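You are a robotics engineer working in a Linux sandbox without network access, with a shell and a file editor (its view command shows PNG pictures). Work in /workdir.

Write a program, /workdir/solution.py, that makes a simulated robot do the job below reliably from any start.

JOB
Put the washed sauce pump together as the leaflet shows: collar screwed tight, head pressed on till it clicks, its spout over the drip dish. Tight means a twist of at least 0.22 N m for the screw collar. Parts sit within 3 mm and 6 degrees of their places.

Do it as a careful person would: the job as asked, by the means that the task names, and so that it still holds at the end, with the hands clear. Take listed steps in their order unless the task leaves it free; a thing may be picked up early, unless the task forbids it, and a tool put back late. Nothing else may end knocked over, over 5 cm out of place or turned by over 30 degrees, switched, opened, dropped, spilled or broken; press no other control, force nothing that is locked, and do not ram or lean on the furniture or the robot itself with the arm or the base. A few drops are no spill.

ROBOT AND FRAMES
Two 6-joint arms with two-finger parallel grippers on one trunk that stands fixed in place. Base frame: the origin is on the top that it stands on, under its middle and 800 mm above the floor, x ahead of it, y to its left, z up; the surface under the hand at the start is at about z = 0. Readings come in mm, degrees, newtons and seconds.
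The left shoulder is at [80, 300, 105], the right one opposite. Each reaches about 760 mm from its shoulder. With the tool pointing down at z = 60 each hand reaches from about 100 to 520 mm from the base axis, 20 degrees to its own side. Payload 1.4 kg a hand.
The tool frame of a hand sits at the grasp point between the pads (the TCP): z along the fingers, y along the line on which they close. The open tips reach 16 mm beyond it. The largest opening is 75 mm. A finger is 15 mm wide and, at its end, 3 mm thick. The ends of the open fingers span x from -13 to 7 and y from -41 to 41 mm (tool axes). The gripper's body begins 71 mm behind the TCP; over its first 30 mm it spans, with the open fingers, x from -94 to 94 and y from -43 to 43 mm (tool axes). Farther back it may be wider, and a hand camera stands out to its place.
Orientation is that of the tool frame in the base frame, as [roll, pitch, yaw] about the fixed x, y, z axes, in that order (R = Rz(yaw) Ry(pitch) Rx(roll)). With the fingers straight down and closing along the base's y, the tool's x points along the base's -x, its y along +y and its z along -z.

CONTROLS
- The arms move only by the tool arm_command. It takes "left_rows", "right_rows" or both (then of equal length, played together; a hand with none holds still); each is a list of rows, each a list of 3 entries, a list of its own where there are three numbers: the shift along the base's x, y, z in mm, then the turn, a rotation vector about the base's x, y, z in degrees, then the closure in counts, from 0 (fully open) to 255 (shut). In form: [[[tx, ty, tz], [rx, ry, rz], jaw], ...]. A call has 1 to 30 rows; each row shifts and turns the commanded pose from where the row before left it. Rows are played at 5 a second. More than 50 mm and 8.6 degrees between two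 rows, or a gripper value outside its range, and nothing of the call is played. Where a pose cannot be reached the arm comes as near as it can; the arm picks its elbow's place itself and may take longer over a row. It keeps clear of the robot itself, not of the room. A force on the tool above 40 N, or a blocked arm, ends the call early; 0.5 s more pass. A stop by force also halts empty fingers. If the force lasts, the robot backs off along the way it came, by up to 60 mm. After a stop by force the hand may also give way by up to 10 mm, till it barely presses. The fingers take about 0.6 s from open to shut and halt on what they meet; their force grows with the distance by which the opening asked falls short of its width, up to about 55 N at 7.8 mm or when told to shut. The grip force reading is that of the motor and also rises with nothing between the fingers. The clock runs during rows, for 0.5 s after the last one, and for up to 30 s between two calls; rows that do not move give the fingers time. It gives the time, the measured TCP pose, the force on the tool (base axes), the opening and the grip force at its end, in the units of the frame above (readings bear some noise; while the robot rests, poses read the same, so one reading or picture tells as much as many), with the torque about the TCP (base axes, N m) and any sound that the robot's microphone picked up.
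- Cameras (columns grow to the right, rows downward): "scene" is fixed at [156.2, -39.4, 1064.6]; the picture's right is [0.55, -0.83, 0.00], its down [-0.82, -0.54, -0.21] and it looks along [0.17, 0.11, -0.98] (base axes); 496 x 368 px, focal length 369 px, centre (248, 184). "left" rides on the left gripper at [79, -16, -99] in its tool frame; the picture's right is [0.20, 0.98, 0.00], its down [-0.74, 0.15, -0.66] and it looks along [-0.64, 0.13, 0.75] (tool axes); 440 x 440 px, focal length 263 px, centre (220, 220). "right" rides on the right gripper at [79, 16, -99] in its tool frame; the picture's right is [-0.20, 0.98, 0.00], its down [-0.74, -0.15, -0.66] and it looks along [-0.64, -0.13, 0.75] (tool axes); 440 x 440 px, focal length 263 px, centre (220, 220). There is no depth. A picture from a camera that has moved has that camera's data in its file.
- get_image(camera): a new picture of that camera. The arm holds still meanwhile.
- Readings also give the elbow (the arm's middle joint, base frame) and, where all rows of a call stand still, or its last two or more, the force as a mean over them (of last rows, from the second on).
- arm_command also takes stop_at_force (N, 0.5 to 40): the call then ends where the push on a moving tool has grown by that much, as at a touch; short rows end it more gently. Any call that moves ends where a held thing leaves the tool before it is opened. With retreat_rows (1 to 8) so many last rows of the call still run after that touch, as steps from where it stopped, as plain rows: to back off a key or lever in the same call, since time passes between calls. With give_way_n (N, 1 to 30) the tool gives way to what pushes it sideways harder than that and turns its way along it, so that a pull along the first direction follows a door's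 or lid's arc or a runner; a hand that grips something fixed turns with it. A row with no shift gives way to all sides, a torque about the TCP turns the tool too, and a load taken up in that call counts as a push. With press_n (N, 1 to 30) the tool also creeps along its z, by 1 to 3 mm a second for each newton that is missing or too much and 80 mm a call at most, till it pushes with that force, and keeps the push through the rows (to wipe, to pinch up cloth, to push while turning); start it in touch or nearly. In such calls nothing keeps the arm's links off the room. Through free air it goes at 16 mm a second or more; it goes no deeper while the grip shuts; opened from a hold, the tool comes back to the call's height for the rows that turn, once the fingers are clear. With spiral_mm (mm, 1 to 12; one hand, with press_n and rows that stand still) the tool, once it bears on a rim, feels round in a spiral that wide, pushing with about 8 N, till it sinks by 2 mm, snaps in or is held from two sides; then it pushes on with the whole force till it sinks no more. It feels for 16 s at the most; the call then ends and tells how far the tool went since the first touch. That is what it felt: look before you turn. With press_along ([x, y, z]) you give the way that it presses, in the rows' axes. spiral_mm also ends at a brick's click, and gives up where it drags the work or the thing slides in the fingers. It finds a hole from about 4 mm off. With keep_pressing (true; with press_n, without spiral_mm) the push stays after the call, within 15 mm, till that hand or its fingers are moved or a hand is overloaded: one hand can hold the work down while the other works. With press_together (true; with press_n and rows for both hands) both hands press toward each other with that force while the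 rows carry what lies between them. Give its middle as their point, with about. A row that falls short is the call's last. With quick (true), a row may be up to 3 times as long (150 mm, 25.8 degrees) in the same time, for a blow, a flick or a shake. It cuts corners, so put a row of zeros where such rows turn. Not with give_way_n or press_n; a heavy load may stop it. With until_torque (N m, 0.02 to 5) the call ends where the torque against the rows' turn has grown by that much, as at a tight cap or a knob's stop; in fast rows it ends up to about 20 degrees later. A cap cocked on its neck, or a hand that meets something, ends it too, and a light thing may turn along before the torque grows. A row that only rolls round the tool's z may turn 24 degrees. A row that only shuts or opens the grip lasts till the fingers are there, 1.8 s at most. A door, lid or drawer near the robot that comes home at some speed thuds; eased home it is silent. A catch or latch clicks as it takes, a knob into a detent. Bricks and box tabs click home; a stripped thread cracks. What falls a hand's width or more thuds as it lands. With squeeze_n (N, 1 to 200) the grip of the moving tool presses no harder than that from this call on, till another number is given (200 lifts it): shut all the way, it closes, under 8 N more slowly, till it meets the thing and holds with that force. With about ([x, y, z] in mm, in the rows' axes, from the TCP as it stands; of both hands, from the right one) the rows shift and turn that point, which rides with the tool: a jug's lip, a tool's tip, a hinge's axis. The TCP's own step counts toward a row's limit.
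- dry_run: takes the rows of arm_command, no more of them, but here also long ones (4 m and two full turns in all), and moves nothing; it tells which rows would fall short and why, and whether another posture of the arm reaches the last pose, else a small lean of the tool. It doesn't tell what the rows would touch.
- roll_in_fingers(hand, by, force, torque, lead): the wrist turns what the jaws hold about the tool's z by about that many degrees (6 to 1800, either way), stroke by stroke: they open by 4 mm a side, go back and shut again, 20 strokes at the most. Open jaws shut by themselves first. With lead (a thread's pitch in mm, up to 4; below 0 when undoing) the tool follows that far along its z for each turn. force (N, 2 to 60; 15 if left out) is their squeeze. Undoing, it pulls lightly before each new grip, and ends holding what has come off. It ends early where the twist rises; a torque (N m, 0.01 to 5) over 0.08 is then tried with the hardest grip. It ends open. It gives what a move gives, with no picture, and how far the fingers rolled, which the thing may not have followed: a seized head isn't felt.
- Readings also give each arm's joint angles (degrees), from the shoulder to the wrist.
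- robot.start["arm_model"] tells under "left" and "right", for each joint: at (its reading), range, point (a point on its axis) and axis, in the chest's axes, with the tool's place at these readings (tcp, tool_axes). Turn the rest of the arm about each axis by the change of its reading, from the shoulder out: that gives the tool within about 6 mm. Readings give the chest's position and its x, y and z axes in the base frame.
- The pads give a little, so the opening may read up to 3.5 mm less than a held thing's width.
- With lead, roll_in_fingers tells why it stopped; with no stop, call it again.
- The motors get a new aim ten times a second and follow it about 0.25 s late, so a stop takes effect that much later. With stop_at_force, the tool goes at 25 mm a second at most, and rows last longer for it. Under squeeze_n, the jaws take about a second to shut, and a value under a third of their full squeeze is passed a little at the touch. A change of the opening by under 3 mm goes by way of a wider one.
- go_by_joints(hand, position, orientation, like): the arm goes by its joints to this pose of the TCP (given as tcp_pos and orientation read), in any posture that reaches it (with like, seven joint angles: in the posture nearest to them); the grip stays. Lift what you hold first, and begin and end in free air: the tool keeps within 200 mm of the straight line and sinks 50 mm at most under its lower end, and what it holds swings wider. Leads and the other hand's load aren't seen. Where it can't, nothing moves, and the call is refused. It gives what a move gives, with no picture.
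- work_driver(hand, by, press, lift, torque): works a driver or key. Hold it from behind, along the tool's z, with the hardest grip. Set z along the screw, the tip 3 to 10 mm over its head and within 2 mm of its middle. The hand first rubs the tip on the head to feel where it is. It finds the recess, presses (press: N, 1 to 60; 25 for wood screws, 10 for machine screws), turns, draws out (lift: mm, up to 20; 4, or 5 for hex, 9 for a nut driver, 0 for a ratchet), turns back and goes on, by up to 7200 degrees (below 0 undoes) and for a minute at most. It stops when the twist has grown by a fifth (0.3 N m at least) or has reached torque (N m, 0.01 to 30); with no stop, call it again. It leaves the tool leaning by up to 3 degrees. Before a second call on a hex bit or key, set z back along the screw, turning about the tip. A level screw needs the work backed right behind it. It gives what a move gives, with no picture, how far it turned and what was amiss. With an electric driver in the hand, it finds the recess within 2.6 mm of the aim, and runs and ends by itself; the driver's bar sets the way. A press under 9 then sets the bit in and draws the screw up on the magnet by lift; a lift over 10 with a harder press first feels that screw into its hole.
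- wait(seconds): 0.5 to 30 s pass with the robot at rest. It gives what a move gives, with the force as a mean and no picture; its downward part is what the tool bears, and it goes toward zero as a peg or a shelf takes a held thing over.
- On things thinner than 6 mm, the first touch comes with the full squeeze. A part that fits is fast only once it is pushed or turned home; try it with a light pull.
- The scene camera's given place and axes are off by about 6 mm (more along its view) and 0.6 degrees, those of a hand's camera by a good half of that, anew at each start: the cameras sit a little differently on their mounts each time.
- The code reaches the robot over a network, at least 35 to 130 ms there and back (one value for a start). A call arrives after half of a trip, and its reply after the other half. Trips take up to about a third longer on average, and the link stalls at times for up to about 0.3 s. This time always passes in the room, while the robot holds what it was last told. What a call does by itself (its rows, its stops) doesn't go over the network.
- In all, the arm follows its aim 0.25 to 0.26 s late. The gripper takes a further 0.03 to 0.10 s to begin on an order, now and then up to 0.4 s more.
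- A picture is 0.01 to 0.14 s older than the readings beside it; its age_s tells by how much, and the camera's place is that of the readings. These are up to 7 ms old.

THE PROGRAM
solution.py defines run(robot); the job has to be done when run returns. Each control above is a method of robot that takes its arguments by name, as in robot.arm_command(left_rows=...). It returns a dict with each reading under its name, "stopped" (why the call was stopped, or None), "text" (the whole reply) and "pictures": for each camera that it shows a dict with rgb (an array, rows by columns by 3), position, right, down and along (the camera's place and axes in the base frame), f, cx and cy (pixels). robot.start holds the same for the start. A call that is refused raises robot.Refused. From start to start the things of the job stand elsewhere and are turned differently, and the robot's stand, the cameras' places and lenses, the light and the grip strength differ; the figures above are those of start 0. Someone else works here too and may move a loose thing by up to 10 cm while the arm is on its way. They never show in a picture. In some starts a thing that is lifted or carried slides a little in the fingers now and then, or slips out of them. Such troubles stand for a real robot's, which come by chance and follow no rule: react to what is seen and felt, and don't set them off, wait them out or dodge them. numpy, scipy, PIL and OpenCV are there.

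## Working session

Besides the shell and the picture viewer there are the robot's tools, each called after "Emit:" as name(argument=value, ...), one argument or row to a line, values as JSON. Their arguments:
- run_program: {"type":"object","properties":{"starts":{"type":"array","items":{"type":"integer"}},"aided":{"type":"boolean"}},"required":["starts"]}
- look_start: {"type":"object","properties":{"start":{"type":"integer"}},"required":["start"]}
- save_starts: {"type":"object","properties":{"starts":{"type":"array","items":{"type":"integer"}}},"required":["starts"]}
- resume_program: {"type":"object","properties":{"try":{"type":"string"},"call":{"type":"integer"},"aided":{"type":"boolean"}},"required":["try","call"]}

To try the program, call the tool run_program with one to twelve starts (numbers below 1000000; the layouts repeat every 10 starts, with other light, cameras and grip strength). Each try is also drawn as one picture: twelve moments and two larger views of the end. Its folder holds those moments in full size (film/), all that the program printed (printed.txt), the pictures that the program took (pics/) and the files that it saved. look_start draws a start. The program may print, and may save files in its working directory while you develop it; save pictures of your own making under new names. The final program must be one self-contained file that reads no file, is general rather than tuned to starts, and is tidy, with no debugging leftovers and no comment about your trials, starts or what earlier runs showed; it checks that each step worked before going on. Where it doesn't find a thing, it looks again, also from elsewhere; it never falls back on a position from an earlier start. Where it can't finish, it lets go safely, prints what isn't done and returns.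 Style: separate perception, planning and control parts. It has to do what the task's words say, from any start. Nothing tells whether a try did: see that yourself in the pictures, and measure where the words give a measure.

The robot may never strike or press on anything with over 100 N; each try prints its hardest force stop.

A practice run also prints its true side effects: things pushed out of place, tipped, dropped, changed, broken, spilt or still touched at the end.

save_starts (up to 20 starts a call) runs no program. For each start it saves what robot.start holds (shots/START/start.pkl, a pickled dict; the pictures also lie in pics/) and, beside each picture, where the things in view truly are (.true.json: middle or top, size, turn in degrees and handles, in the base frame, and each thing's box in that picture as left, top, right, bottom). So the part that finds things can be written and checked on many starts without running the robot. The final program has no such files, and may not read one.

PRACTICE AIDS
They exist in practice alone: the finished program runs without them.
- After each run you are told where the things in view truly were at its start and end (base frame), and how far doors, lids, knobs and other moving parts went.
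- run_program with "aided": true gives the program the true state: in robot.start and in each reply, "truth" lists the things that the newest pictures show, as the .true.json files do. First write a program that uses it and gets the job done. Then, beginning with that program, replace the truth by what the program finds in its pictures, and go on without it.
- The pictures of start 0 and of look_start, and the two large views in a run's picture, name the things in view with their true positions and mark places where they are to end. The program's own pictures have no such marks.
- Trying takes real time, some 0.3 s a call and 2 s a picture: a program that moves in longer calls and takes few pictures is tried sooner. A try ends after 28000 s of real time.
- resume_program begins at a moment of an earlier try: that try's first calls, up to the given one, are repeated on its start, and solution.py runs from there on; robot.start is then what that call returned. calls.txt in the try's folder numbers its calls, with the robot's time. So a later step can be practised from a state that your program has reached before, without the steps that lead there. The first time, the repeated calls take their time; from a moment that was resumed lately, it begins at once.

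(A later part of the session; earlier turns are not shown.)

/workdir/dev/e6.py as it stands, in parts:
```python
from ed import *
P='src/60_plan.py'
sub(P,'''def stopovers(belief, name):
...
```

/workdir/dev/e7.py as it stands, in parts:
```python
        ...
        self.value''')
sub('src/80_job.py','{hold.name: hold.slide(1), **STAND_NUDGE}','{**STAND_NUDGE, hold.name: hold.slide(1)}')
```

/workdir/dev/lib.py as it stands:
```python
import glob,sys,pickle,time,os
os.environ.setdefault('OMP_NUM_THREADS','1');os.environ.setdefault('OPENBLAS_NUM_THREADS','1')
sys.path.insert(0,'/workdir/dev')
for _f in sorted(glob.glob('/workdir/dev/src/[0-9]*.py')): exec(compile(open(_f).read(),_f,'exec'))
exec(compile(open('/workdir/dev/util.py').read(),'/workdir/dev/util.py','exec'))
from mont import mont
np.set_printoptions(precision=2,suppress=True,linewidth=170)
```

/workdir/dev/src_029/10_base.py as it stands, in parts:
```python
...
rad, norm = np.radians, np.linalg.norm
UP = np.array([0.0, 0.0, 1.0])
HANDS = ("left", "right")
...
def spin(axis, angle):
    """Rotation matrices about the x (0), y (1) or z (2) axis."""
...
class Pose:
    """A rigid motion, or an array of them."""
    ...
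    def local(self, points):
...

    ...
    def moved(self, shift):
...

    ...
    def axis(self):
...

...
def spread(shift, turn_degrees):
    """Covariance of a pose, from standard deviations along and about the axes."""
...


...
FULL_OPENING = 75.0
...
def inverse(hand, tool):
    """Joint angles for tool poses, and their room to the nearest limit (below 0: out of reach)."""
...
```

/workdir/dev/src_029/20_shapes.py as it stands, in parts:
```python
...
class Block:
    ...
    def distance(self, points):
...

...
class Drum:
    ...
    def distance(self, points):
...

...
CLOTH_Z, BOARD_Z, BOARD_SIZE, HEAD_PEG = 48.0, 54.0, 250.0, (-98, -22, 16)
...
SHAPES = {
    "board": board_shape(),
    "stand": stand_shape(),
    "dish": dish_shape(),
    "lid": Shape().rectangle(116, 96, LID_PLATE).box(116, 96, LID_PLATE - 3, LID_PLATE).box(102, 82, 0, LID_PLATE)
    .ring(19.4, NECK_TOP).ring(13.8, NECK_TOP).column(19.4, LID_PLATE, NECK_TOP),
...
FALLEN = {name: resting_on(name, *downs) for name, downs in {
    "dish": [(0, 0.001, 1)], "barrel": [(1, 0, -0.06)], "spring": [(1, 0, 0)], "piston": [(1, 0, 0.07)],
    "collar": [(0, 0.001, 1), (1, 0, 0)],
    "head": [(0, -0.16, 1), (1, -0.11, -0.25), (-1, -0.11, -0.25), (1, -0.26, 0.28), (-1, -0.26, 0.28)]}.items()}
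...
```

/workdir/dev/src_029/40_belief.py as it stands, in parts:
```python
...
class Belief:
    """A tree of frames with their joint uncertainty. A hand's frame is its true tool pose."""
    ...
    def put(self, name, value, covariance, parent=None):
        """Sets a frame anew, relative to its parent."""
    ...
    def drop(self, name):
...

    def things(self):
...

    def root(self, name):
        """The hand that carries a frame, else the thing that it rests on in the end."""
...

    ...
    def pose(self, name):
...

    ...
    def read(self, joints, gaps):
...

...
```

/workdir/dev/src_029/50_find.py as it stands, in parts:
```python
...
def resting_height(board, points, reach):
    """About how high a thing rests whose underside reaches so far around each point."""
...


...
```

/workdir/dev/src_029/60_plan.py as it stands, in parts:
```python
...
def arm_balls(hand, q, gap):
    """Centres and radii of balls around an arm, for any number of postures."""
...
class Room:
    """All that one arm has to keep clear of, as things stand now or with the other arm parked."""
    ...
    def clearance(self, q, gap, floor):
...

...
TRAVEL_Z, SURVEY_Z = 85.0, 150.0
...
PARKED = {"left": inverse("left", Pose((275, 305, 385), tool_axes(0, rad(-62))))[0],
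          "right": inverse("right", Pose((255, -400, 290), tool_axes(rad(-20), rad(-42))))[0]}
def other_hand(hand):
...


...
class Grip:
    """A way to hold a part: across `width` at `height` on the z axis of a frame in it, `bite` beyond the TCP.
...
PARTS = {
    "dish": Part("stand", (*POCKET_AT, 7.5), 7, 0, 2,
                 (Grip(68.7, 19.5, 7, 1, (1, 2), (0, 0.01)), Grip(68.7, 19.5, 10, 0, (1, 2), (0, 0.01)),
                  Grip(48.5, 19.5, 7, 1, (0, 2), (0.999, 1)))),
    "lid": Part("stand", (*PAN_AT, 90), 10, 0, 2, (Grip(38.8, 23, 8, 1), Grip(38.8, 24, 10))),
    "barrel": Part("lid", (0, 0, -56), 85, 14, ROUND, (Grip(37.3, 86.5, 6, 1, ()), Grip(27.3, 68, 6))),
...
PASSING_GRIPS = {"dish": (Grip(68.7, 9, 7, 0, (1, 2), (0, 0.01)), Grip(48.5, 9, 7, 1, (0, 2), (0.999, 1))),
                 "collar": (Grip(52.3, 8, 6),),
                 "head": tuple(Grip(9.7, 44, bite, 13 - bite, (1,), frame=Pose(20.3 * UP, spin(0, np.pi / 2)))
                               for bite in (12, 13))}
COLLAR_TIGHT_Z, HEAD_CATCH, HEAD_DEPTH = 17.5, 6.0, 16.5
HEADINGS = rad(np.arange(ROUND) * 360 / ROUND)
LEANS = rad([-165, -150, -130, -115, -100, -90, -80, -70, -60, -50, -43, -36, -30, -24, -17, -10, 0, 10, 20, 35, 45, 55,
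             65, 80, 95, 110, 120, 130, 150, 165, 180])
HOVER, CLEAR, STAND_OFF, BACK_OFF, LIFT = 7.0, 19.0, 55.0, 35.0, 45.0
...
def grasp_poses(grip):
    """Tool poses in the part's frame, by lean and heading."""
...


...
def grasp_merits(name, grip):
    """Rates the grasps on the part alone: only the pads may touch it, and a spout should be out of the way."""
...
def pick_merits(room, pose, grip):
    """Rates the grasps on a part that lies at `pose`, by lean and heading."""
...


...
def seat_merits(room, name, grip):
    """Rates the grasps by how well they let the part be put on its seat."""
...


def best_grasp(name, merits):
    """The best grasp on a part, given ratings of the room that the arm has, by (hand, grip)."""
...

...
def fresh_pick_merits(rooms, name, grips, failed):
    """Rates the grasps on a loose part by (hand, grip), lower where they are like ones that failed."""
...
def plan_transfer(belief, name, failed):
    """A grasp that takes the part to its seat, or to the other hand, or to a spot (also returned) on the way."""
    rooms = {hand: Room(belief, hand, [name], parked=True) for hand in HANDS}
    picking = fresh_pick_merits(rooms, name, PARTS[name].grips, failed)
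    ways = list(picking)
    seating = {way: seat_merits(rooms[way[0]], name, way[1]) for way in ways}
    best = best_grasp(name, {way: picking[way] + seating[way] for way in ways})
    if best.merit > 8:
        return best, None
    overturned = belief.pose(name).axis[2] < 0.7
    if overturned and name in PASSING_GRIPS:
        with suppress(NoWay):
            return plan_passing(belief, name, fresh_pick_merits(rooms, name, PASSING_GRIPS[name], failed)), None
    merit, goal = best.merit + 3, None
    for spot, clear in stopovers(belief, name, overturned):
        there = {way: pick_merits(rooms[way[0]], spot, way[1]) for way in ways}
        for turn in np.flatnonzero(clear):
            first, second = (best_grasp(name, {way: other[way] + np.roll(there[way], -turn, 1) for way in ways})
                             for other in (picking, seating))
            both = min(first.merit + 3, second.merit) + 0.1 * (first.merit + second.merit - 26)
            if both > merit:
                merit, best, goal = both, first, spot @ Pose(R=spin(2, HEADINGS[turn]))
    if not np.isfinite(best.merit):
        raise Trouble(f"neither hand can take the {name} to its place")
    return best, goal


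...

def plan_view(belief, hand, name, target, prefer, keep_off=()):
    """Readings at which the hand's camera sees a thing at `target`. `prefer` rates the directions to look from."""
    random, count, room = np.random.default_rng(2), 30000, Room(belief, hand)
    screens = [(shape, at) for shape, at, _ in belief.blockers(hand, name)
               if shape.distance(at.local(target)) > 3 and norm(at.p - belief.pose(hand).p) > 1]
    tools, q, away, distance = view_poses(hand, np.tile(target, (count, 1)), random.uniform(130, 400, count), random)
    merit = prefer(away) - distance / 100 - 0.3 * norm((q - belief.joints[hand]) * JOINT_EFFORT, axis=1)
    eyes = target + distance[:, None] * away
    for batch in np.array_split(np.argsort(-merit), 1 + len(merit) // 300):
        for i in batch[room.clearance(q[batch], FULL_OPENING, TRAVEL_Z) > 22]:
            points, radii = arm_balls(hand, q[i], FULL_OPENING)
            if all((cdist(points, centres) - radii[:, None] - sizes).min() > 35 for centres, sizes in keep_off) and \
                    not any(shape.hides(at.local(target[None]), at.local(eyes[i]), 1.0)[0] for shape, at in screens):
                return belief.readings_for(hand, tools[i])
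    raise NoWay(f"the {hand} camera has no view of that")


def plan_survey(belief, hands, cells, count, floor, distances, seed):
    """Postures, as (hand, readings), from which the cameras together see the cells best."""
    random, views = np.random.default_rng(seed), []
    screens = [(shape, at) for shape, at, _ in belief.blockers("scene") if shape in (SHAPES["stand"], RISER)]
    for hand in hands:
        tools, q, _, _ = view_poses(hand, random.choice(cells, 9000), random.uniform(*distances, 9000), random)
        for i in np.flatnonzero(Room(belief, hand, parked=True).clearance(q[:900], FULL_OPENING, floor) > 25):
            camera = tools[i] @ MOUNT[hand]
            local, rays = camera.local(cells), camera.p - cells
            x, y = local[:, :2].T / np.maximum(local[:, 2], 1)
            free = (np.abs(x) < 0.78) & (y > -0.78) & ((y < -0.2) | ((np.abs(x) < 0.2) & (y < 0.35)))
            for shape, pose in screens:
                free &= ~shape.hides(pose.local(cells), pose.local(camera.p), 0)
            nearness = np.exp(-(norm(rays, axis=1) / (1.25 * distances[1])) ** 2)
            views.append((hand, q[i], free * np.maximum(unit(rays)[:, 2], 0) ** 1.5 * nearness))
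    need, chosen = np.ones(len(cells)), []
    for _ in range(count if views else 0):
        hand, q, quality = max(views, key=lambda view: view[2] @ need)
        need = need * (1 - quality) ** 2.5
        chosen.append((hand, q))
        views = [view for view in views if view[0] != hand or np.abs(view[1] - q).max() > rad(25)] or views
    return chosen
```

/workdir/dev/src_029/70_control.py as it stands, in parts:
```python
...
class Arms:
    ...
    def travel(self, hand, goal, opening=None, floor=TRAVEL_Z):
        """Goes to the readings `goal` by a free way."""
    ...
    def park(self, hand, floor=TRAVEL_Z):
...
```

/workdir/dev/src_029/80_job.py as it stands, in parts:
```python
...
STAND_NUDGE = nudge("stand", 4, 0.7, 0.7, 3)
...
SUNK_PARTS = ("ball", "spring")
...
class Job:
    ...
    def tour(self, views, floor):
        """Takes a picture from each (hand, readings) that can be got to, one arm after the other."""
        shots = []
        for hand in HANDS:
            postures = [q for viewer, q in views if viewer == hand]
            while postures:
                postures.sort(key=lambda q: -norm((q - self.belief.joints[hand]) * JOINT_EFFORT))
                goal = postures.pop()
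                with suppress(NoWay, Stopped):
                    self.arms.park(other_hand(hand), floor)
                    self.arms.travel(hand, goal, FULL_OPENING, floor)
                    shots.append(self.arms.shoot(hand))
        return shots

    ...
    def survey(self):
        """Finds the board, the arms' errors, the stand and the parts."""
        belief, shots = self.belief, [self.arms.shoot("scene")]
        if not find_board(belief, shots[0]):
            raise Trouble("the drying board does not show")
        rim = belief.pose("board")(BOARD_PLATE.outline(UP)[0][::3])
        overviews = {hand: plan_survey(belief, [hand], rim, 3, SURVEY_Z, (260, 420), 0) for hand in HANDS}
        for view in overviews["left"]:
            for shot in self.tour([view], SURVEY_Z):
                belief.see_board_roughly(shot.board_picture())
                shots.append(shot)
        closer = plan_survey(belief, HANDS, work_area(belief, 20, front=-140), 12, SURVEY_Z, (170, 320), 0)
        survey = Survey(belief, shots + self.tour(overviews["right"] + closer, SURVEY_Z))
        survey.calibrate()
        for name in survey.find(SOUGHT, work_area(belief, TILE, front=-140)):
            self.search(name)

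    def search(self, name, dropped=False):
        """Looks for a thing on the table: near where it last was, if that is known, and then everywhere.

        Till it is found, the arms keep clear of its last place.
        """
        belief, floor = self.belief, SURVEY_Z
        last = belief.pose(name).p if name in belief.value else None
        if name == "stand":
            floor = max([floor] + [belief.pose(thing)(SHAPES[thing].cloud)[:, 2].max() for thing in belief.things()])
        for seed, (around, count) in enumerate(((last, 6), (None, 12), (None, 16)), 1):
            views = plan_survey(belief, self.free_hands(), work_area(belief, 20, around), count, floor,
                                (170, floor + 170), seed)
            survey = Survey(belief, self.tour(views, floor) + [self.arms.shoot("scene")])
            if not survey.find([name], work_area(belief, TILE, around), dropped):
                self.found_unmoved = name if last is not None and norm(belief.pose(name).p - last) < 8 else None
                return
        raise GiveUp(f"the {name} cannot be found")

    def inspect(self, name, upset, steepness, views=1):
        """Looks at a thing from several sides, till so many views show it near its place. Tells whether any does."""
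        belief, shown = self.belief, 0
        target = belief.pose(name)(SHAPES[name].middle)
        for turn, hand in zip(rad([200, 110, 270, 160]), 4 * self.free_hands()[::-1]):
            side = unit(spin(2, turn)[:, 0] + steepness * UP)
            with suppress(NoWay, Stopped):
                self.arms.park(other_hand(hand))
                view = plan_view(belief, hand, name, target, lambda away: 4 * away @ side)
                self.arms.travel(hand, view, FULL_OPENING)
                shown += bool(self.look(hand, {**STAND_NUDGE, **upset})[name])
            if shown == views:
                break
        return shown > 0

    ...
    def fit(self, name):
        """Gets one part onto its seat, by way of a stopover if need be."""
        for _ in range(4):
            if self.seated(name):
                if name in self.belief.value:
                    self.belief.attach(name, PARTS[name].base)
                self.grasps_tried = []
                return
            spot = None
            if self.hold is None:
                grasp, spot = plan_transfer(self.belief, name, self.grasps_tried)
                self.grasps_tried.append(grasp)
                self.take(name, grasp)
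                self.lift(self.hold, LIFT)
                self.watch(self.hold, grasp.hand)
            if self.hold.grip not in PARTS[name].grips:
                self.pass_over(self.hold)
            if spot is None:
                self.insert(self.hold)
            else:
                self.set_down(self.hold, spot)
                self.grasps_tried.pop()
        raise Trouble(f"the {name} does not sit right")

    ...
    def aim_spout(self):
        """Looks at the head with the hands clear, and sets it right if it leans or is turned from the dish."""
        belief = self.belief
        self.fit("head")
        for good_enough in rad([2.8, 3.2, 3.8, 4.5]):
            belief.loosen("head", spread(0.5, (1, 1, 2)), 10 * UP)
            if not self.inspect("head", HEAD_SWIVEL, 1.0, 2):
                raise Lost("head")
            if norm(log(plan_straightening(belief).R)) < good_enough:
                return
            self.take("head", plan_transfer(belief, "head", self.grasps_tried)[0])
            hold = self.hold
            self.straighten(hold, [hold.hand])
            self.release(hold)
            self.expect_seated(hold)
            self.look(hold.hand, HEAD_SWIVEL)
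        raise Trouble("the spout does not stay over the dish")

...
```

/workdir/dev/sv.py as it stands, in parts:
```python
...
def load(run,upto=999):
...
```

```bash
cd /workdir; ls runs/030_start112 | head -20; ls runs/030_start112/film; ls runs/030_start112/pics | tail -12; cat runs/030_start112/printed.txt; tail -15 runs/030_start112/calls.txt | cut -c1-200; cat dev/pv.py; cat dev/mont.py
```

```text
calls.txt
film
film.png
pics
printed.txt
solution.py
00_0s.png
01_37s.png
02_68s.png
03_135s.png
04_193s.png
05_259s.png
06_330s.png
07_437s.png
08_598s.png
09_777s.png
10_865s.png
11_940s.png
451_left.json
451_left.png
453_left.json
453_left.png
456_right.json
456_right.png
458_right.json
458_right.png
461_right.json
461_right.png
462_scene.json
462_scene.png
Stopped: neither hand can take the piston to its place. Not done: fit the piston, fit the collar, screw the collar tight, fit the head, turn the spout over the dish.
409 857.6 s arm_command
410 857.7 s get_image
411 860.1 s arm_command
412 860.2 s get_image
413 864.8 s arm_command
414 864.9 s get_image
415 865.0 s get_image
416 887.0 s arm_command
417 890.4 s arm_command
418 899.2 s arm_command
419 902.5 s arm_command
420 911.3 s arm_command
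421 920.0 s arm_command
422 928.8 s arm_command
423 940.1 s arm_command
"""pv.py RUN cols scale x0,y0,x1,y1 n...: crops of a plain run's pictures."""
import cv2,glob,sys
from mont import mont
run,cols,k,box=sys.argv[1],int(sys.argv[2]),float(sys.argv[3]),eval(sys.argv[4]);I=[];L=[]
for n in sys.argv[5:]:
    f=glob.glob(f'/workdir/runs/{run}/pics/{int(n):03d}_*.png')[0];im=cv2.imread(f)[box[1]:box[3],box[0]:box[2]]
    I.append(cv2.resize(im,None,fx=k,fy=k,interpolation=cv2.INTER_CUBIC));L.append(f.split('/')[-1][:5])
mont(I,cols,'/workdir/dev/v/a.png',1,L)
import cv2,sys,numpy as np
def mont(ims,cols,out,scale=1,labels=None):
    o=[]
    for i,im in enumerate(ims):
        if isinstance(im,str): im=cv2.imread(im)
        if scale!=1: im=cv2.resize(im,None,fx=scale,fy=scale,interpolation=cv2.INTER_CUBIC if scale>1 else cv2.INTER_AREA)
        im=np.ascontiguousarray(im).copy()
        if labels: cv2.putText(im,str(labels[i]),(3,14),0,0.45,(255,0,255),1,cv2.LINE_AA)
        o.append(im)
    H=max(i.shape[0] for i in o);W=max(i.shape[1] for i in o)
    o=[cv2.copyMakeBorder(i,0,H-i.shape[0],0,W-i.shape[1],0) for i in o]
    while len(o)%cols:o.append(np.zeros_like(o[0]))
    cv2.imwrite(out,np.vstack([np.hstack(o[i:i+cols]) for i in range(0,len(o),cols)]))
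if __name__=='__main__':
    f=sys.argv[3:];mont(f,int(sys.argv[1]),'/workdir/dev/v/a.png',float(sys.argv[2]),[x.split('/')[-1][:-4] for x in f])
```

```bash
cd /workdir/dev; P=../runs/030_start112/pics; python3 mont.py 3 1 $P/451_left.png $P/453_left.png $P/456_right.png $P/458_right.png $P/461_right.png $P/462_scene.png
```

```text
(no output)
```

View /workdir/dev/v/a.png

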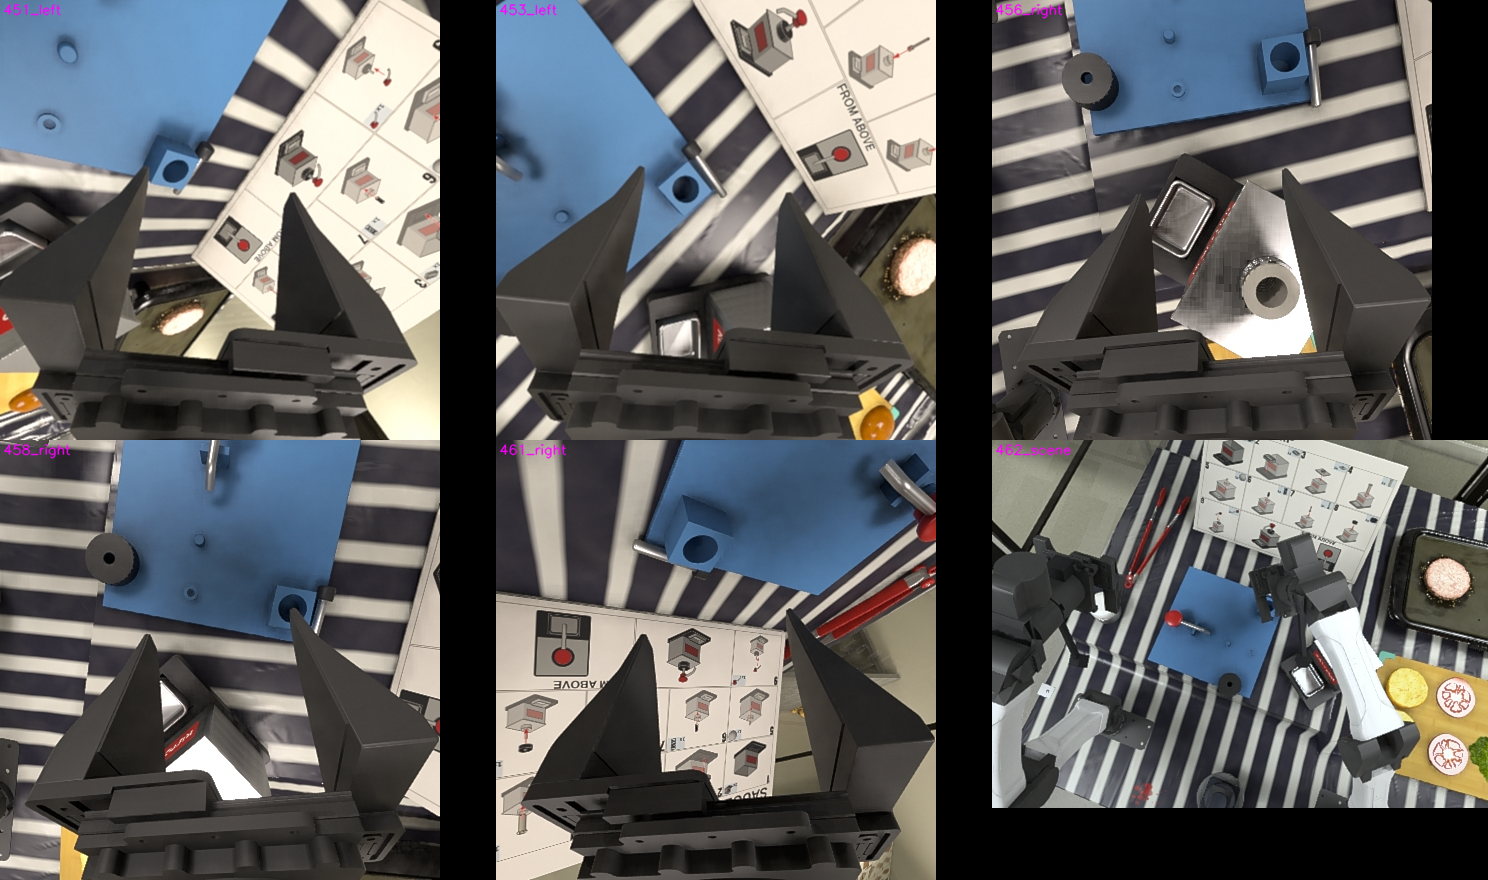

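```bash
cd /workdir/dev; cat > p112.py <<'EOF'
from lib import *
import json
def world(layout, upto='piston'):
    d=pickle.load(open(f'/workdir/shots/{layout}/start.pkl','rb'))
    B=Belief(dict(PARKED),Pose())
    F=pickle.load(open(f'/workdir/dev/found_start{layout}.pkl','rb'))
    for n,p in F.items(): B.put(n,Pose(*p),spread(1,1))
    for n,part in PARTS.items():
        if n==upto: break
        B.put(n,Pose(part.seat),spread(1,1),part.base)
        if n in SUNK_PARTS: B.drop(n)
    return B
if __name__=='__main__':
    B=world(2)
    for n in B.things(): print(n,B.pose(n).p,np.degrees(B.pose(n).yaw))
    b=B.pose('board'); print('cube',b((92,85,0)))
    a=FALLEN['piston'][0]; print(a.p,a.axis)
    for yaw in (0,90,180,270):
        p=Pose((461,42,BOARD_Z),spin(2,rad(yaw)))@a
        if p.axis[1]<-0.9: break
    print(p.p,p.axis)
    B.put('piston',p,spread(1,1))
    rooms={h:Room(B,h,['piston'],parked=True) for h in HANDS}
    for g in PARTS['piston'].grips+(Grip(10,67,11),Grip(10,69,11),Grip(10,69,13),Grip(19,6.5,8)):
        gm=grasp_merits('piston',g)
        for h in HANDS:
            m=pick_merits(rooms[h],p,g)+gm
            s=seat_merits(rooms[h],'piston',g)
            i=np.unravel_index(m.argmax(),m.shape)
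            print(g.height,g.bite,h,'self',np.isfinite(gm).sum(),'pick',np.isfinite(m).sum(),m.max().round(1),np.degrees(LEANS[i[0]]),np.degrees(HEADINGS[i[1]]),'both',(m+s).max())
    t=time.time()
    try: g,s=plan_transfer(B,'piston',[]); print(g.merit,g.hand,g.grip,s and (s.p,s.axis))
    except Trouble as e: print(e)
    print(time.time()-t)
EOF
python3 p112.py
```

```text
board [342. 140.  48.] -90.0
stand [ 340.01 -121.17   49.27] -127.9415075568792
dish [298.65 -89.43  58.41] -127.9415075568792
lid [ 365.09 -145.65  138.13] -127.9415075568792
barrel [ 365.2  -142.63   82.21] -127.9415075568792
piston [460.49  84.97  55.7 ] -0.06819483471848956
collar [227.73  66.04  54.96] -0.06194678706036773
head [320.98 237.94  64.01] -0.3136266529274922
cube [427.  48.  48.]
[-37.16  -0.    10.38] [ 1.    0.   -0.07]
[461.    79.16  64.38] [-0.   -1.   -0.07]
62 4 left self 936 pick 0 -inf -165.0 0.0 both -inf
62 4 right self 936 pick 0 -inf -165.0 0.0 both -inf
62 11 left self 936 pick 0 -inf -165.0 0.0 both -inf
62 11 right self 936 pick 0 -inf -165.0 0.0 both -inf
67 11 left self 972 pick 1 -13.3 -115.0 0.0 both -inf
67 11 right self 972 pick 0 -inf -165.0 0.0 both -inf
69 11 left self 972 pick 1 -13.1 -115.0 0.0 both -inf
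69 11 right self 972 pick 0 -inf -165.0 0.0 both -inf
69 13 left self 972 pick 1 -9.8 -115.0 0.0 both -inf
69 13 right self 972 pick 0 -inf -165.0 0.0 both -inf
6.5 8 left self 1008 pick 0 -inf -165.0 0.0 both -inf
6.5 8 right self 1008 pick 0 -inf -165.0 0.0 both -inf
neither hand can take the piston to its place
8.704851865768433
```

```bash
cd /workdir/dev; cat > p112b.py <<'EOF'
from p112 import *
B=world(2);p=Pose((461,42,BOARD_Z),spin(2,rad(270)))@FALLEN['piston'][0]
B.put('piston',p,spread(1,1))
names=['mounts','riser','left','leaflet']+[n for n in B.things() if n!='piston']
for h in HANDS:
  room=Room(B,h,['piston'],parked=True)
  for g in (Grip(10,62,11),Grip(10,66,11),Grip(10,66,13)):
    T=p@grasp_poses(g); gm=grasp_merits('piston',g)
    for i,j in np.argwhere((T.R[...,2,2]<-0.6)&(np.abs(T.R[...,2,1])<0.1)&np.isfinite(gm)):
        t=T[i,j];q,m=inverse(h,t)
        if m<0: continue
        pts,r=arm_balls(h,q,g.opening)
        ds=[(sh.distance(po.local(pts))-r) for sh,po in room.obstacles]
        k=int(np.argmin([d.min() for d in ds]))
        print(h,g.height,g.bite,'lean',round(np.degrees(LEANS[i])),'head',round(np.degrees(HEADINGS[j])),'margin',round(np.degrees(m)),' '.join('%s:%.1f@%d'%(names[k],d.min(),d.argmin()) for k,d in enumerate(ds) if d.min()<2))
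EOF
python3 p112b.py
```

```text
left 62 11 lean -130 head 0 margin 35 board:-11.5@17
left 62 11 lean -115 head 0 margin 18 board:-7.9@17
left 62 11 lean 110 head 180 margin 1 board:-11.5@12
left 62 11 lean 120 head 180 margin 3 board:-13.7@18
left 66 11 lean -130 head 0 margin 35 board:-8.0@17
left 66 11 lean -115 head 0 margin 17 board:-3.9@17
left 66 11 lean 110 head 180 margin 1 board:-11.5@12
left 66 11 lean 120 head 180 margin 2 board:-14.0@18
left 66 11 lean 130 head 180 margin 3 board:-18.5@18
left 66 13 lean -130 head 0 margin 34 board:-9.2@17
left 66 13 lean -115 head 0 margin 17 board:-4.7@17
left 66 13 lean 110 head 180 margin 1 board:-11.5@12
left 66 13 lean 120 head 180 margin 3 board:-12.2@18
left 66 13 lean 130 head 180 margin 3 board:-17.6@18
right 62 11 lean 45 head 180 margin 46 riser:-0.7@42 board:-1.5@4 stand:-16.4@42
right 62 11 lean 55 head 180 margin 38 board:-0.1@4 stand:-9.2@42
right 62 11 lean 65 head 180 margin 25 board:-0.9@12 stand:-4.5@42 lid:0.4@42
right 66 11 lean 45 head 180 margin 46 riser:-0.9@42 board:1.3@2 stand:-16.5@42
right 66 11 lean 55 head 180 margin 38 board:0.9@2 stand:-9.7@42
right 66 11 lean 65 head 180 margin 26 board:0.7@2 stand:-7.6@42 lid:-2.8@42
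right 66 13 lean 45 head 180 margin 46 riser:0.4@42 stand:-15.1@42
right 66 13 lean 55 head 180 margin 38 stand:-9.9@42
right 66 13 lean 65 head 180 margin 25 stand:-8.3@42 lid:-3.5@42
```

```bash
cd /workdir/dev; cat > mc.py <<'EOF'
"""mc.py NAME N seed: how often a fallen part can be planned for."""
from p112 import *
name,N=sys.argv[1],int(sys.argv[2]);rng=np.random.default_rng(int(sys.argv[3]))
out=[]
while len(out)<N:
    L=int(rng.integers(10));B=world(L,name);p0=B.pose(name).p
    atts=FALLEN.get(name,[])+[Pose()]*(name in('dish','lid','ball','collar'))
    k=int(rng.integers(len(atts)));xy=p0[:2]+rng.normal(0,45,2)
    pose=Pose((*xy,0),spin(2,rng.uniform(0,6.28)))@atts[k]
    c=pose(SHAPES[name].cloud);z=resting_height(B.pose('board'),np.array([[*xy,0]]),1)[0]
    z=max(z,resting_height(B.pose('board'),c,1).max())
    pose=pose.moved(z*UP);room=Room(B,'left',[name],parked=True)
    c=pose(SHAPES[name].cloud);c=np.vstack([c,(c+c.mean(0))/2,c.mean(0)]);c[:,2]=np.maximum(c[:,2],z+2)
    if room.distance(c,np.zeros(len(c))).min()<0.5: continue
    B.put(name,pose,spread(1,1));t=time.time()
    try:
        g,s=plan_transfer(B,name,[]);r='m%.1f %s h%.0f b%.0f %s'%(g.merit,g.hand,g.grip.height,g.grip.bite,'direct' if s is None else 'up' if s.axis[2]>.9 else 'lying')
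    except Trouble as e: r='FAIL'
    out.append(r);print(name,L,k,pose(SHAPES[name].middle).round(),pose.axis.round(1),r,'%.0fs'%(time.time()-t),flush=True)
EOF
(timeout 150 python3 mc.py piston 20 1 > /tmp/m1 &  timeout 150 python3 mc.py spring 20 1 > /tmp/m2; wait); cat /tmp/m1 /tmp/m2
```

```text
piston 2 0 [477.  98.  62.] [ 0.  -1.  -0.1] m-0.2 left h62 b11 lying 9s
piston 1 0 [456.  27.  56.] [-0.8  0.6 -0.1] m2.5 left h62 b11 direct 9s
piston 3 0 [459. -24.  56.] [-0.  -1.  -0.1] FAIL 10s
piston 0 0 [528. -40.  56.] [ 1.  -0.2 -0.1] FAIL 9s
piston 2 0 [375.  77.  62.] [-0.2  1.  -0.1] m4.2 left h62 b11 lying 10s
piston 4 0 [548. -42.  56.] [ 0.9  0.4 -0.1] FAIL 9s
piston 0 0 [ 475. -141.   56.] [-0.8 -0.5 -0.1] FAIL 9s
piston 8 0 [416. -36.  62.] [-1.  -0.1 -0.1] FAIL 10s
piston 2 0 [462.  62.  62.] [ 0.4 -0.9 -0.1] FAIL 9s
piston 0 0 [ 484. -122.   56.] [ 0.3 -0.9 -0.1] m2.9 right h62 b11 direct 8s
piston 6 0 [453.  57.  56.] [ 0.6 -0.8 -0.1] FAIL 9s
piston 6 0 [474. -39.  56.] [-0.1  1.  -0.1] m-6.1 right h62 b11 lying 8s
piston 8 0 [461. -20.  56.] [-0.2 -1.  -0.1] m1.8 right h62 b11 direct 8s
piston 0 0 [ 457. -122.   56.] [-0.8 -0.5 -0.1] FAIL 7s
piston 9 0 [337.  23.  62.] [ 0.   1.  -0.1] m4.6 left h62 b11 up 8s
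piston 8 0 [ 467. -105.   56.] [ 0.5 -0.9 -0.1] m-0.2 right h62 b11 lying 8s
piston 3 0 [524. -41.  56.] [-0.7  0.7 -0.1] m2.1 left h62 b11 direct 8s
spring 4 0 [374. 144.  63.] [ 0.9 -0.3  0. ] m8.7 left h32 b10 direct 0s
spring 5 0 [395. 274.  57.] [ 0.5 -0.9  0. ] m10.8 left h32 b10 direct 0s
spring 2 0 [337.  88.  63.] [ 0. -1.  0.] m9.2 left h32 b10 direct 0s
spring 1 0 [281. 367.  57.] [-0.8  0.6  0. ] m7.4 left h32 b10 lying 10s
spring 3 0 [234.  67.  63.] [-0. -1.  0.] m11.0 left h32 b10 direct 0s
spring 0 0 [412. 265.  63.] [ 0.3 -0.9  0. ] m2.0 left h32 b10 direct 10s
spring 6 0 [161. 137.  63.] [ 0.6 -0.8  0. ] m11.4 left h32 b10 direct 0s
spring 8 0 [300. 205.  63.] [0.6 0.8 0. ] m11.5 left h32 b10 direct 0s
spring 4 0 [348. 169.  63.] [ 0.9 -0.5  0. ] m10.2 left h32 b10 direct 0s
spring 9 0 [251.  47.  63.] [0. 1. 0.] m7.9 left h32 b10 lying 10s
spring 3 0 [300.  50.  63.] [-0.7  0.7  0. ] m8.6 left h32 b10 direct 0s
spring 0 0 [418. 323.  57.] [0.4 0.9 0. ] m7.0 left h32 b10 lying 11s
spring 5 0 [350. 242.  57.] [-0.9  0.5  0. ] m10.2 left h32 b10 lying 10s
spring 3 0 [168.  72.   9.] [-0.7  0.7  0. ] m7.9 left h32 b10 lying 11s
spring 0 0 [412. 273.  63.] [ 0.7 -0.7  0. ] m7.7 left h32 b10 direct 11s
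spring 7 0 [220.  11.  63.] [-0.5  0.8  0. ] m10.4 right h31 b6 direct 0s
spring 9 0 [216.  -1.  63.] [0. 1. 0.] FAIL 11s
spring 5 0 [349. 223.  63.] [-0.  1.  0.] m12.5 left h31 b6 direct 0s
spring 9 0 [294.  69.  63.] [-0.7  0.7  0. ] m8.3 left h32 b10 lying 10s
spring 7 0 [194.   2.  63.] [-1.   0.3  0. ] m9.4 right h31 b6 direct 0s
```

```bash
cd /workdir/dev; cat > mc2.py <<'EOF'
from p112 import *
import __main__,lib
def cases(name,N,seed):
    rng=np.random.default_rng(seed);n=0
    while n<N:
        L=int(rng.integers(10));B=world(L,name);p0=B.pose(name).p
        atts=FALLEN.get(name,[])+[Pose()]*(name in('dish','lid','ball','collar'))
        k=int(rng.integers(len(atts)));xy=p0[:2]+rng.normal(0,45,2)
        pose=Pose((*xy,0),spin(2,rng.uniform(0,6.28)))@atts[k]
        c=pose(SHAPES[name].cloud);z=resting_height(B.pose('board'),np.array([[*xy,0]]),1)[0]
        z=max(z,resting_height(B.pose('board'),c,1).max())
        pose=pose.moved(z*UP);room=Room(B,'left',[name],parked=True)
        c=pose(SHAPES[name].cloud);c=np.vstack([c,(c+c.mean(0))/2,c.mean(0)]);c[:,2]=np.maximum(c[:,2],z+2)
        if room.distance(c,np.zeros(len(c))).min()<0.5: continue
        B.put(name,pose,spread(1,1));n+=1;yield L,k,B,pose
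if __name__=='__main__':
  name='piston'
  G=PARTS[name].grips+(Grip(10,67,12),Grip(10,45,12),Grip(10,28,11),Grip(19,6.5,8),Grip(19,6.5,11))
  for L,k,B,pose in cases(name,30,1):
    rooms={h:Room(B,h,[name],parked=True) for h in HANDS}
    print(L,pose(SHAPES[name].middle).round(),pose.axis.round(1),' | '.join(' '.join('%4.0f'%(pick_merits(rooms[h],pose,g)+grasp_merits(name,g)).max() for g in G) for h in HANDS))
EOF
python3 mc2.py
```

```text
2 [477.  98.  62.] [ 0.  -1.  -0.1] -inf   -4   -2    2    2    1    4 | -inf -inf -inf  -10   -4   -8   -3
1 [456.  27.  56.] [-0.8  0.6 -0.1] -inf    0    2    0    1 -inf   -4 | -inf   -6   -5   -2   -1 -inf   -4
3 [459. -24.  56.] [-0.  -1.  -0.1] -inf -inf -inf   -3   -2   -4   -2 | -inf -inf -inf -inf -inf -inf -inf
0 [528. -40.  56.] [ 1.  -0.2 -0.1] -inf -inf -inf   -2    1   -2    2 | -inf -inf   -5   -0    1   -2    2
2 [375.  77.  62.] [-0.2  1.  -0.1] -inf   -0    2    3    2  -10   -1 | -inf -inf -inf   -2   -6 -inf -inf
4 [548. -42.  56.] [ 0.9  0.4 -0.1] -inf -inf -inf -inf -inf -inf -inf | -inf -inf   -3   -9 -inf -inf   -5
0 [ 475. -141.   56.] [-0.8 -0.5 -0.1] -inf -inf -inf -inf -inf -inf -inf | -inf -inf -inf -inf -inf -inf -inf
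8 [416. -36.  62.] [-1.  -0.1 -0.1] -inf -inf -inf -inf   -3    1    3 | -inf -inf -inf -inf  -11    1    3
2 [462.  62.  62.] [ 0.4 -0.9 -0.1] -inf -inf   -5 -inf -inf   -1    3 | -inf -inf -inf -inf -inf -inf -inf
0 [ 484. -122.   56.] [ 0.3 -0.9 -0.1] -inf -inf -inf -inf -inf -inf -inf | -inf   -5   -3    0   -1  -12   -1
6 [453.  57.  56.] [ 0.6 -0.8 -0.1] -inf -inf   -4    1    3   -1   -2 | -inf -inf -inf -inf -inf -inf -inf
6 [474. -39.  56.] [-0.1  1.  -0.1] -inf -inf -inf -inf -inf -inf   -4 | -inf   -9   -7   -2   -2   -7   -1
8 [461. -20.  56.] [-0.2 -1.  -0.1] -inf  -10 -inf   -2   -2   -7   -1 | -inf   -5   -4   -1   -1   -3    2
0 [ 457. -122.   56.] [-0.8 -0.5 -0.1] -inf -inf -inf -inf -inf -inf -inf | -inf -inf -inf -inf -inf -inf -inf
9 [337.  23.  62.] [ 0.   1.  -0.1] -inf   -0    1    0   -3 -inf -inf | -inf -inf   -7 -inf -inf -inf -inf
8 [ 467. -105.   56.] [ 0.5 -0.9 -0.1] -inf -inf -inf -inf -inf -inf -inf | -inf   -6   -6    1    2   -4    1
3 [524. -41.  56.] [-0.7  0.7 -0.1] -inf   -5   -3 -inf -inf -inf -inf | -inf -inf -inf   -7 -inf -inf -inf
0 [490. -64.  56.] [ 0.4  0.9 -0.1] -inf -inf -inf -inf -inf -inf -inf | -inf   -3   -6    2    1 -inf   -4
5 [506. -80.  56.] [-0.9  0.5 -0.1] -inf -inf   -5   -6 -inf -inf -inf | -inf   -4   -3    0    1 -inf   -3
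3 [392. -18.  56.] [-0.7  0.7 -0.1] -inf -inf -inf -inf -inf -inf -inf | -inf -inf -inf -inf -inf -inf -inf
0 [ 485. -115.   56.] [ 0.7 -0.7 -0.1] -inf -inf -inf -inf -inf -inf -inf | -inf   -6   -5   -2   -2   -7   -0
7 [517. 173.  56.] [-0.5  0.8 -0.1] -inf   -4   -2   -0   -8 -inf   -5 | -inf -inf -inf -inf -inf -inf -inf
9 [303. -25.  62.] [ 0.   1.  -0.1] -inf   -4   -1   -1   -1   -4    1 | -inf   -9   -8 -inf -inf -inf -inf
5 [505. -99.  56.] [-0.   1.  -0.1] -inf -inf -inf -inf -inf -inf -inf | -inf   -6   -4   -2   -1   -5    1
9 [380.  44.  62.] [-0.7  0.7 -0.1] -inf   -0    1    3   -1 -inf -inf | -inf   -5   -3   -3   -8 -inf -inf
7 [491. 164.  62.] [-1.   0.3 -0.1]   -2    0    2    4    4    4    4 | -inf -inf -inf -inf -inf -inf -inf
0 [ 496. -123.   56.] [-0.4  0.9 -0.1] -inf -inf -inf -inf -inf -inf -inf | -inf   -4   -3    1    1   -3    2
2 [445. 109.  62.] [ 0.2 -1.  -0.1] -inf   -4   -4    3    3    1    4 | -inf -inf -inf -inf   -4 -inf   -8
1 [421. -13.  56.] [ 0.9 -0.5 -0.1] -inf   -1   -0    3    3    1    4 | -inf   -1    0    2    1    0    3
7 [480. 144.  62.] [ 0.9  0.5 -0.1]   -2    4    4    4    3    1    4 | -inf -inf -inf -inf -inf   -3    2
```

```bash
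cd /workdir/dev; (sh fakeall.sh > /tmp/fake_before.txt 2>&1); cat > e30.py <<'EOF'
import re
def sub(f,a,b):
    s=open(f).read();assert s.count(a)==1,(f,a,s.count(a));open(f,'w').write(s.replace(a,b))
P,J='src/60_plan.py','src/80_job.py'
sub(P,'''COLLAR_TIGHT_Z, HEAD_CATCH''','''SHIFTING_GRIPS = {"barrel": (Grip(27.3, 45, 8), Grip(27.3, 22, 8)),
                  "spring": (Grip(18.4, 20, 10), Grip(18.4, 8, 10)),
                  "piston": (Grip(10, 67, 12), Grip(10, 45, 12), Grip(10, 28, 11), Grip(19, 6.5, 11))}
COLLAR_TIGHT_Z, HEAD_CATCH''')
sub(P,'''LEANS = rad([-165, -150, -130, -115, -100, -90, -80, -70, -60, -50, -43, -36, -30, -24, -17, -10, 0, 10, 20, 35, 45, 55,
             65, 80, 95, 110, 120, 130, 150, 165, 180])''','''LEANS = rad([-165, -150, -140, -130, -122, -115, -107, -100, -90, -80, -70, -60, -50, -43, -36, -30, -24, -17, -10,
             0, 10, 20, 35, 45, 55, 65, 72, 80, 87, 95, 102, 110, 120, 130, 140, 150, 165, 180])''')
sub(P,'''    """A grasp that takes the part to its seat, or to the other hand, or to a spot (also returned) on the way."""
    rooms = {hand: Room(belief, hand, [name], parked=True) for hand in HANDS}
    picking = fresh_pick_merits(rooms, name, PARTS[name].grips, failed)
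    ways = list(picking)
    seating = {way: seat_merits(rooms[way[0]], name, way[1]) for way in ways}
    best = best_grasp(name, {way: picking[way] + seating[way] for way in ways})
    if best.merit > 8:
        return best, None
    overturned = belief.pose(name).axis[2] < 0.7
''','''    """A grasp that takes the part to its seat, or to the other hand, or to a spot (also returned) on the way.

    To get a fallen part to such a spot, grips will do that are of no use at its seat.
    """
    rooms = {hand: Room(belief, hand, [name], parked=True) for hand in HANDS}
    overturned = bool(belief.pose(name).axis[2] < 0.7)
    picking = fresh_pick_merits(rooms, name, PARTS[name].grips + overturned * SHIFTING_GRIPS.get(name, ()), failed)
    seating = {(hand, grip): seat_merits(rooms[hand], name, grip) for hand in HANDS for grip in PARTS[name].grips}
    best = best_grasp(name, {way: picking[way] + seating[way] for way in seating})
    if best.merit > 8:
        return best, None
''')
sub(P,'''spot, way[1]) for way in ways}''','''spot, way[1]) for way in picking}''')
sub(P,'''np.roll(there[way], -turn, 1) for way in ways})''','''np.roll(there[way], -turn, 1) for way in other})''')
sub(P,'''def plan_view(belief, hand, name, target, prefer, keep_off=()):''','''def plan_view(belief, hand, name, target, prefer, keep_off=(), floor=TRAVEL_Z):''')
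sub(P,'''room.clearance(q[batch], FULL_OPENING, TRAVEL_Z) > 22''','''room.clearance(q[batch], FULL_OPENING, floor) > 22''')
sub(P,'''def plan_survey(belief''','''def stand_floor(belief):
    """The height above which an arm clears the stand and all that is on it, wherever that may be."""
    tops = [belief.pose(name)(SHAPES[name].cloud)[:, 2].max() for name in belief.things()
            if belief.root(name) == "stand"]
    return max([SURVEY_Z] + tops)


def plan_survey(belief''')
sub(J,'''            if self.hold.grip not in PARTS[name].grips:''','''            if self.hold.grip in PASSING_GRIPS.get(name, ()):''')
sub(J,'''        belief, floor = self.belief, SURVEY_Z
        last = belief.pose(name).p if name in belief.value else None
        if name == "stand":
            floor = max([floor] + [belief.pose(thing)(SHAPES[thing].cloud)[:, 2].max() for thing in belief.things()])
''','''        belief = self.belief
        floor = stand_floor(belief) if name == "stand" else SURVEY_Z
        last = belief.pose(name).p if name in belief.value else None
''')
sub(J,'''        target = belief.pose(name)(SHAPES[name].middle)
        for turn''','''        target = belief.pose(name)(SHAPES[name].middle)
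        floor = stand_floor(belief) if name == "stand" else TRAVEL_Z
        for turn''')
sub(J,'''                self.arms.park(other_hand(hand))
                view = plan_view(belief, hand, name, target, lambda away: 4 * away @ side)
                self.arms.travel(hand, view, FULL_OPENING)
''','''                self.arms.park(other_hand(hand), floor)
                view = plan_view(belief, hand, name, target, lambda away: 4 * away @ side, floor=floor)
                self.arms.travel(hand, view, FULL_OPENING, floor)
''')
sub(J,'''front=-140)):
            self.search(name)
''','''front=-140)):
            self.search(name)
        if not self.inspect("stand", STAND_NUDGE, 1.0):
            self.search("stand")
''')
sub(J,'''"""Finds the board, the arms' errors, the stand and the parts."""''','''"""Finds the board, the arms' errors, the stand and the parts, and makes sure that the stand is still there."""''')
EOF
python3 e30.py; cat /tmp/fake_before.txt | cut -c1-420
```

```text
0 t 521 pics 110 calls 275 cpu 24|2 t 553 pics 115 calls 292 cpu 31|4 t 509 pics 110 calls 275 cpu 24|6 t 547 pics 115 calls 292 cpu 33|8 t 502 pics 110 calls 272 cpu 31|1 t 543 pics 115 calls 290 cpu 34|3 t 540 pics 115 calls 291 cpu 30|5 t 558 pics 115 calls 293 cpu 34|7 t 542 pics 115 calls 292 cpu 30|9 t 544 pics 115 calls 292 cpu 37|
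0 dish [L m13.8 -30] !! NoWay the R camera has no view of that NOOBS lid [L m11.0 -43] barrel [R m11.3 -70] ball [R m13.7 -24] spring [L m14.5 -43] piston [R m14.9 -30] collar [R m13.7 -24] collar head [L m14.0 -50] head
1 dish [L m13.9 -10 SPOT] [R m14.1 -30] lid [L m14.5 -30] barrel [R m14.8 -36] ball [R m13.7 -24] spring [L m15.4 -30] piston [R m15.5 -30] collar [L m14.3 -30] !! NoWay the R camera has no view of that NOOBS collar head [R m11.6 -50] head
2 dish [L m14.4 -10 SPOT] [R m14.4 -30] lid [L m13.5 -43] barrel [R m13.2 -50] ball [R m13.8 -24] spring [R m15.8 -24] piston [R m14.9 -36] collar [R m14.1 -30] collar head [R m9.0 -50] head
3 dish [L m16.0 -10 SPOT] [R m14.4 -30] lid [L m14.3 -30] barrel [R m14.3 -43] ball [R m14.2 -24] spring [R m15.4 -30] piston [L m14.7 -43] collar [R m14.3 -30] collar head [R m14.0 -50] head
4 dish [L m13.6 -24] lid [L m14.2 -36] barrel [R m14.3 -43] ball [L m10.4 -36] spring [R m15.6 -24] piston [L m14.7 -43] collar [R m14.1 -30] collar head [L m12.1 -43] head
5 dish [L m14.6 -10 SPOT] [R m14.4 -30] lid [R m12.5 -36] barrel [R m14.8 -36] ball [R m13.3 -30] spring [L m12.7 -50] piston [R m15.5 -30] collar [R m14.0 -30] collar head [R m13.3 -36] head
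6 dish [L m13.1 -10 SPOT] [R m14.4 -30] lid [R m14.5 -30] barrel [R m14.8 -36] ball [L m8.8 -43] spring [R m15.6 -24] piston [R m15.2 -36] collar [R m14.0 -30] collar head [R m14.6 -43] head
7 dish [L m15.3 -10 SPOT] [L m14.4 -30] lid [R m14.2 -36] barrel [R m14.8 -36] ball [R m13.9 -24] spring [R m15.8 -24] piston [L m13.0 -60] collar [R m14.5 -30] collar head [R m12.8 -50] head
8 dish [L m9.5 -24] !! NoWay the R camera has no view of that NOOBS lid [L m14.5 -30] barrel [R m14.8 -36] ball [L m12.6 -36] spring [R m13.0 -50] piston [R m15.3 -30] collar [R m12.2 -36] collar head [R m14.7 -43] head
9 dish [R m12.6 -30 SPOT] [R m14.4 -30] lid [L m14.5 -30] barrel [R m14.8 -36] ball [L m11.6 -30] spring [R m15.4 -30] piston [R m15.2 -36] collar [L m13.8 -36] !! NoWay the R camera has no view of that NOOBS collar head [R m14.7 -43] head
```

```bash
cd /workdir/dev; (timeout 280 python3 mc.py piston 20 1 > /tmp/m1 &  (timeout 140 python3 mc.py barrel 10 1; timeout 140 python3 mc.py ball 20 1) > /tmp/m2; wait); cat /tmp/m1 /tmp/m2
```

```text
piston 2 0 [477.  98.  62.] [ 0.  -1.  -0.1] m7.4 left h6 b11 lying 21s
piston 1 0 [456.  27.  56.] [-0.8  0.6 -0.1] m4.8 left h62 b11 direct 21s
piston 3 0 [459. -24.  56.] [-0.  -1.  -0.1] m4.8 left h6 b11 lying 22s
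piston 0 0 [528. -40.  56.] [ 1.  -0.2 -0.1] m9.9 right h6 b11 lying 17s
piston 2 0 [375.  77.  62.] [-0.2  1.  -0.1] m9.0 left h45 b12 lying 20s
piston 4 0 [548. -42.  56.] [ 0.9  0.4 -0.1] m1.8 right h6 b11 lying 19s
piston 0 0 [ 475. -141.   56.] [-0.8 -0.5 -0.1] FAIL 17s
piston 8 0 [416. -36.  62.] [-1.  -0.1 -0.1] m10.4 left h6 b11 lying 23s
piston 2 0 [462.  62.  62.] [ 0.4 -0.9 -0.1] m9.7 left h6 b11 lying 20s
piston 0 0 [ 484. -122.   56.] [ 0.3 -0.9 -0.1] m5.1 right h45 b12 up 18s
piston 6 0 [453.  57.  56.] [ 0.6 -0.8 -0.1] m10.0 left h28 b11 lying 22s
piston 6 0 [474. -39.  56.] [-0.1  1.  -0.1] m5.2 right h6 b11 lying 23s
piston 8 0 [461. -20.  56.] [-0.2 -1.  -0.1] m7.9 right h6 b11 lying 23s
barrel 2 0 [533. 122.  64.] [ 0.  -1.   0.1] m-2.1 left h45 b8 lying 14s
barrel 1 0 [395. -27.  64.] [-0.8  0.6  0.1] m10.1 left h86 b6 direct 0s
barrel 7 0 [471.  82.  70.] [-0.7 -0.7  0.1] m11.9 left h86 b6 direct 0s
barrel 1 0 [351.  63.  70.] [ 0.9 -0.5  0.1] m9.6 left h86 b6 direct 0s
barrel 4 0 [528. -95.  64.] [0.9 0.4 0.1] m7.6 right h86 b6 lying 13s
barrel 8 0 [ 395. -108.   64.] [-1.  -0.1  0.1] FAIL 16s
barrel 2 0 [518.  86.  64.] [ 0.4 -0.9  0.1] m7.0 left h22 b8 lying 16s
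barrel 0 0 [535. -53.  64.] [ 0.3 -0.9  0.1] m4.3 left h22 b8 lying 13s
barrel 6 0 [ 436. -147.   64.] [-0.1  1.   0.1] m9.3 right h86 b6 direct 0s
barrel 8 0 [440. -92.  64.] [-0.2 -1.   0.1] m12.3 right h86 b6 direct 0s
ball 4 0 [416. 232.  61.] [0. 0. 1.] m12.6 left h7 b12 direct 0s
ball 5 0 [303. -47.  55.] [0. 0. 1.] m13.4 left h7 b12 up 6s
ball 2 0 [388.  88.  61.] [0. 0. 1.] m13.1 right h7 b12 direct 0s
ball 4 0 [403. 184.  61.] [0. 0. 1.] m12.0 right h7 b12 direct 0s
ball 1 0 [330. 103.  61.] [0. 0. 1.] m13.6 right h7 b12 direct 0s
ball 3 0 [234.  27.  55.] [0. 0. 1.] m13.6 right h7 b12 direct 0s
ball 0 0 [362. 161.  61.] [0. 0. 1.] m12.8 right h7 b12 direct 0s
ball 2 0 [286.  67.  61.] [0. 0. 1.] m13.6 right h7 b12 direct 0s
ball 7 0 [356. 129.  61.] [0. 0. 1.] m10.6 right h7 b12 direct 0s
ball 1 0 [286. 193.  61.] [0. 0. 1.] m12.9 right h7 b12 direct 0s
ball 4 0 [355. 143.  61.] [0. 0. 1.] m11.4 right h7 b12 direct 0s
ball 0 0 [309.  61.  61.] [0. 0. 1.] m13.6 right h7 b12 direct 0s
ball 8 0 [151. -49.  55.] [0. 0. 1.] m13.5 right h7 b12 direct 0s
ball 2 0 [373.  52.  61.] [0. 0. 1.] m13.6 right h7 b12 direct 0s
ball 0 0 [318.  79.  61.] [0. 0. 1.] m13.6 right h7 b12 direct 1s
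ball 6 0 [294.  -8.  61.] [0. 0. 1.] m12.3 left h7 b12 direct 0s
ball 8 0 [196. -32.  61.] [0. 0. 1.] m12.6 left h7 b12 direct 0s
ball 4 0 [388. 196.  61.] [0. 0. 1.] m12.3 left h7 b12 direct 0s
ball 0 0 [290.  80.  61.] [0. 0. 1.] m13.6 right h7 b12 direct 0s
ball 4 0 [390. 257.  61.] [0. 0. 1.] m12.6 left h7 b12 direct 0s
```

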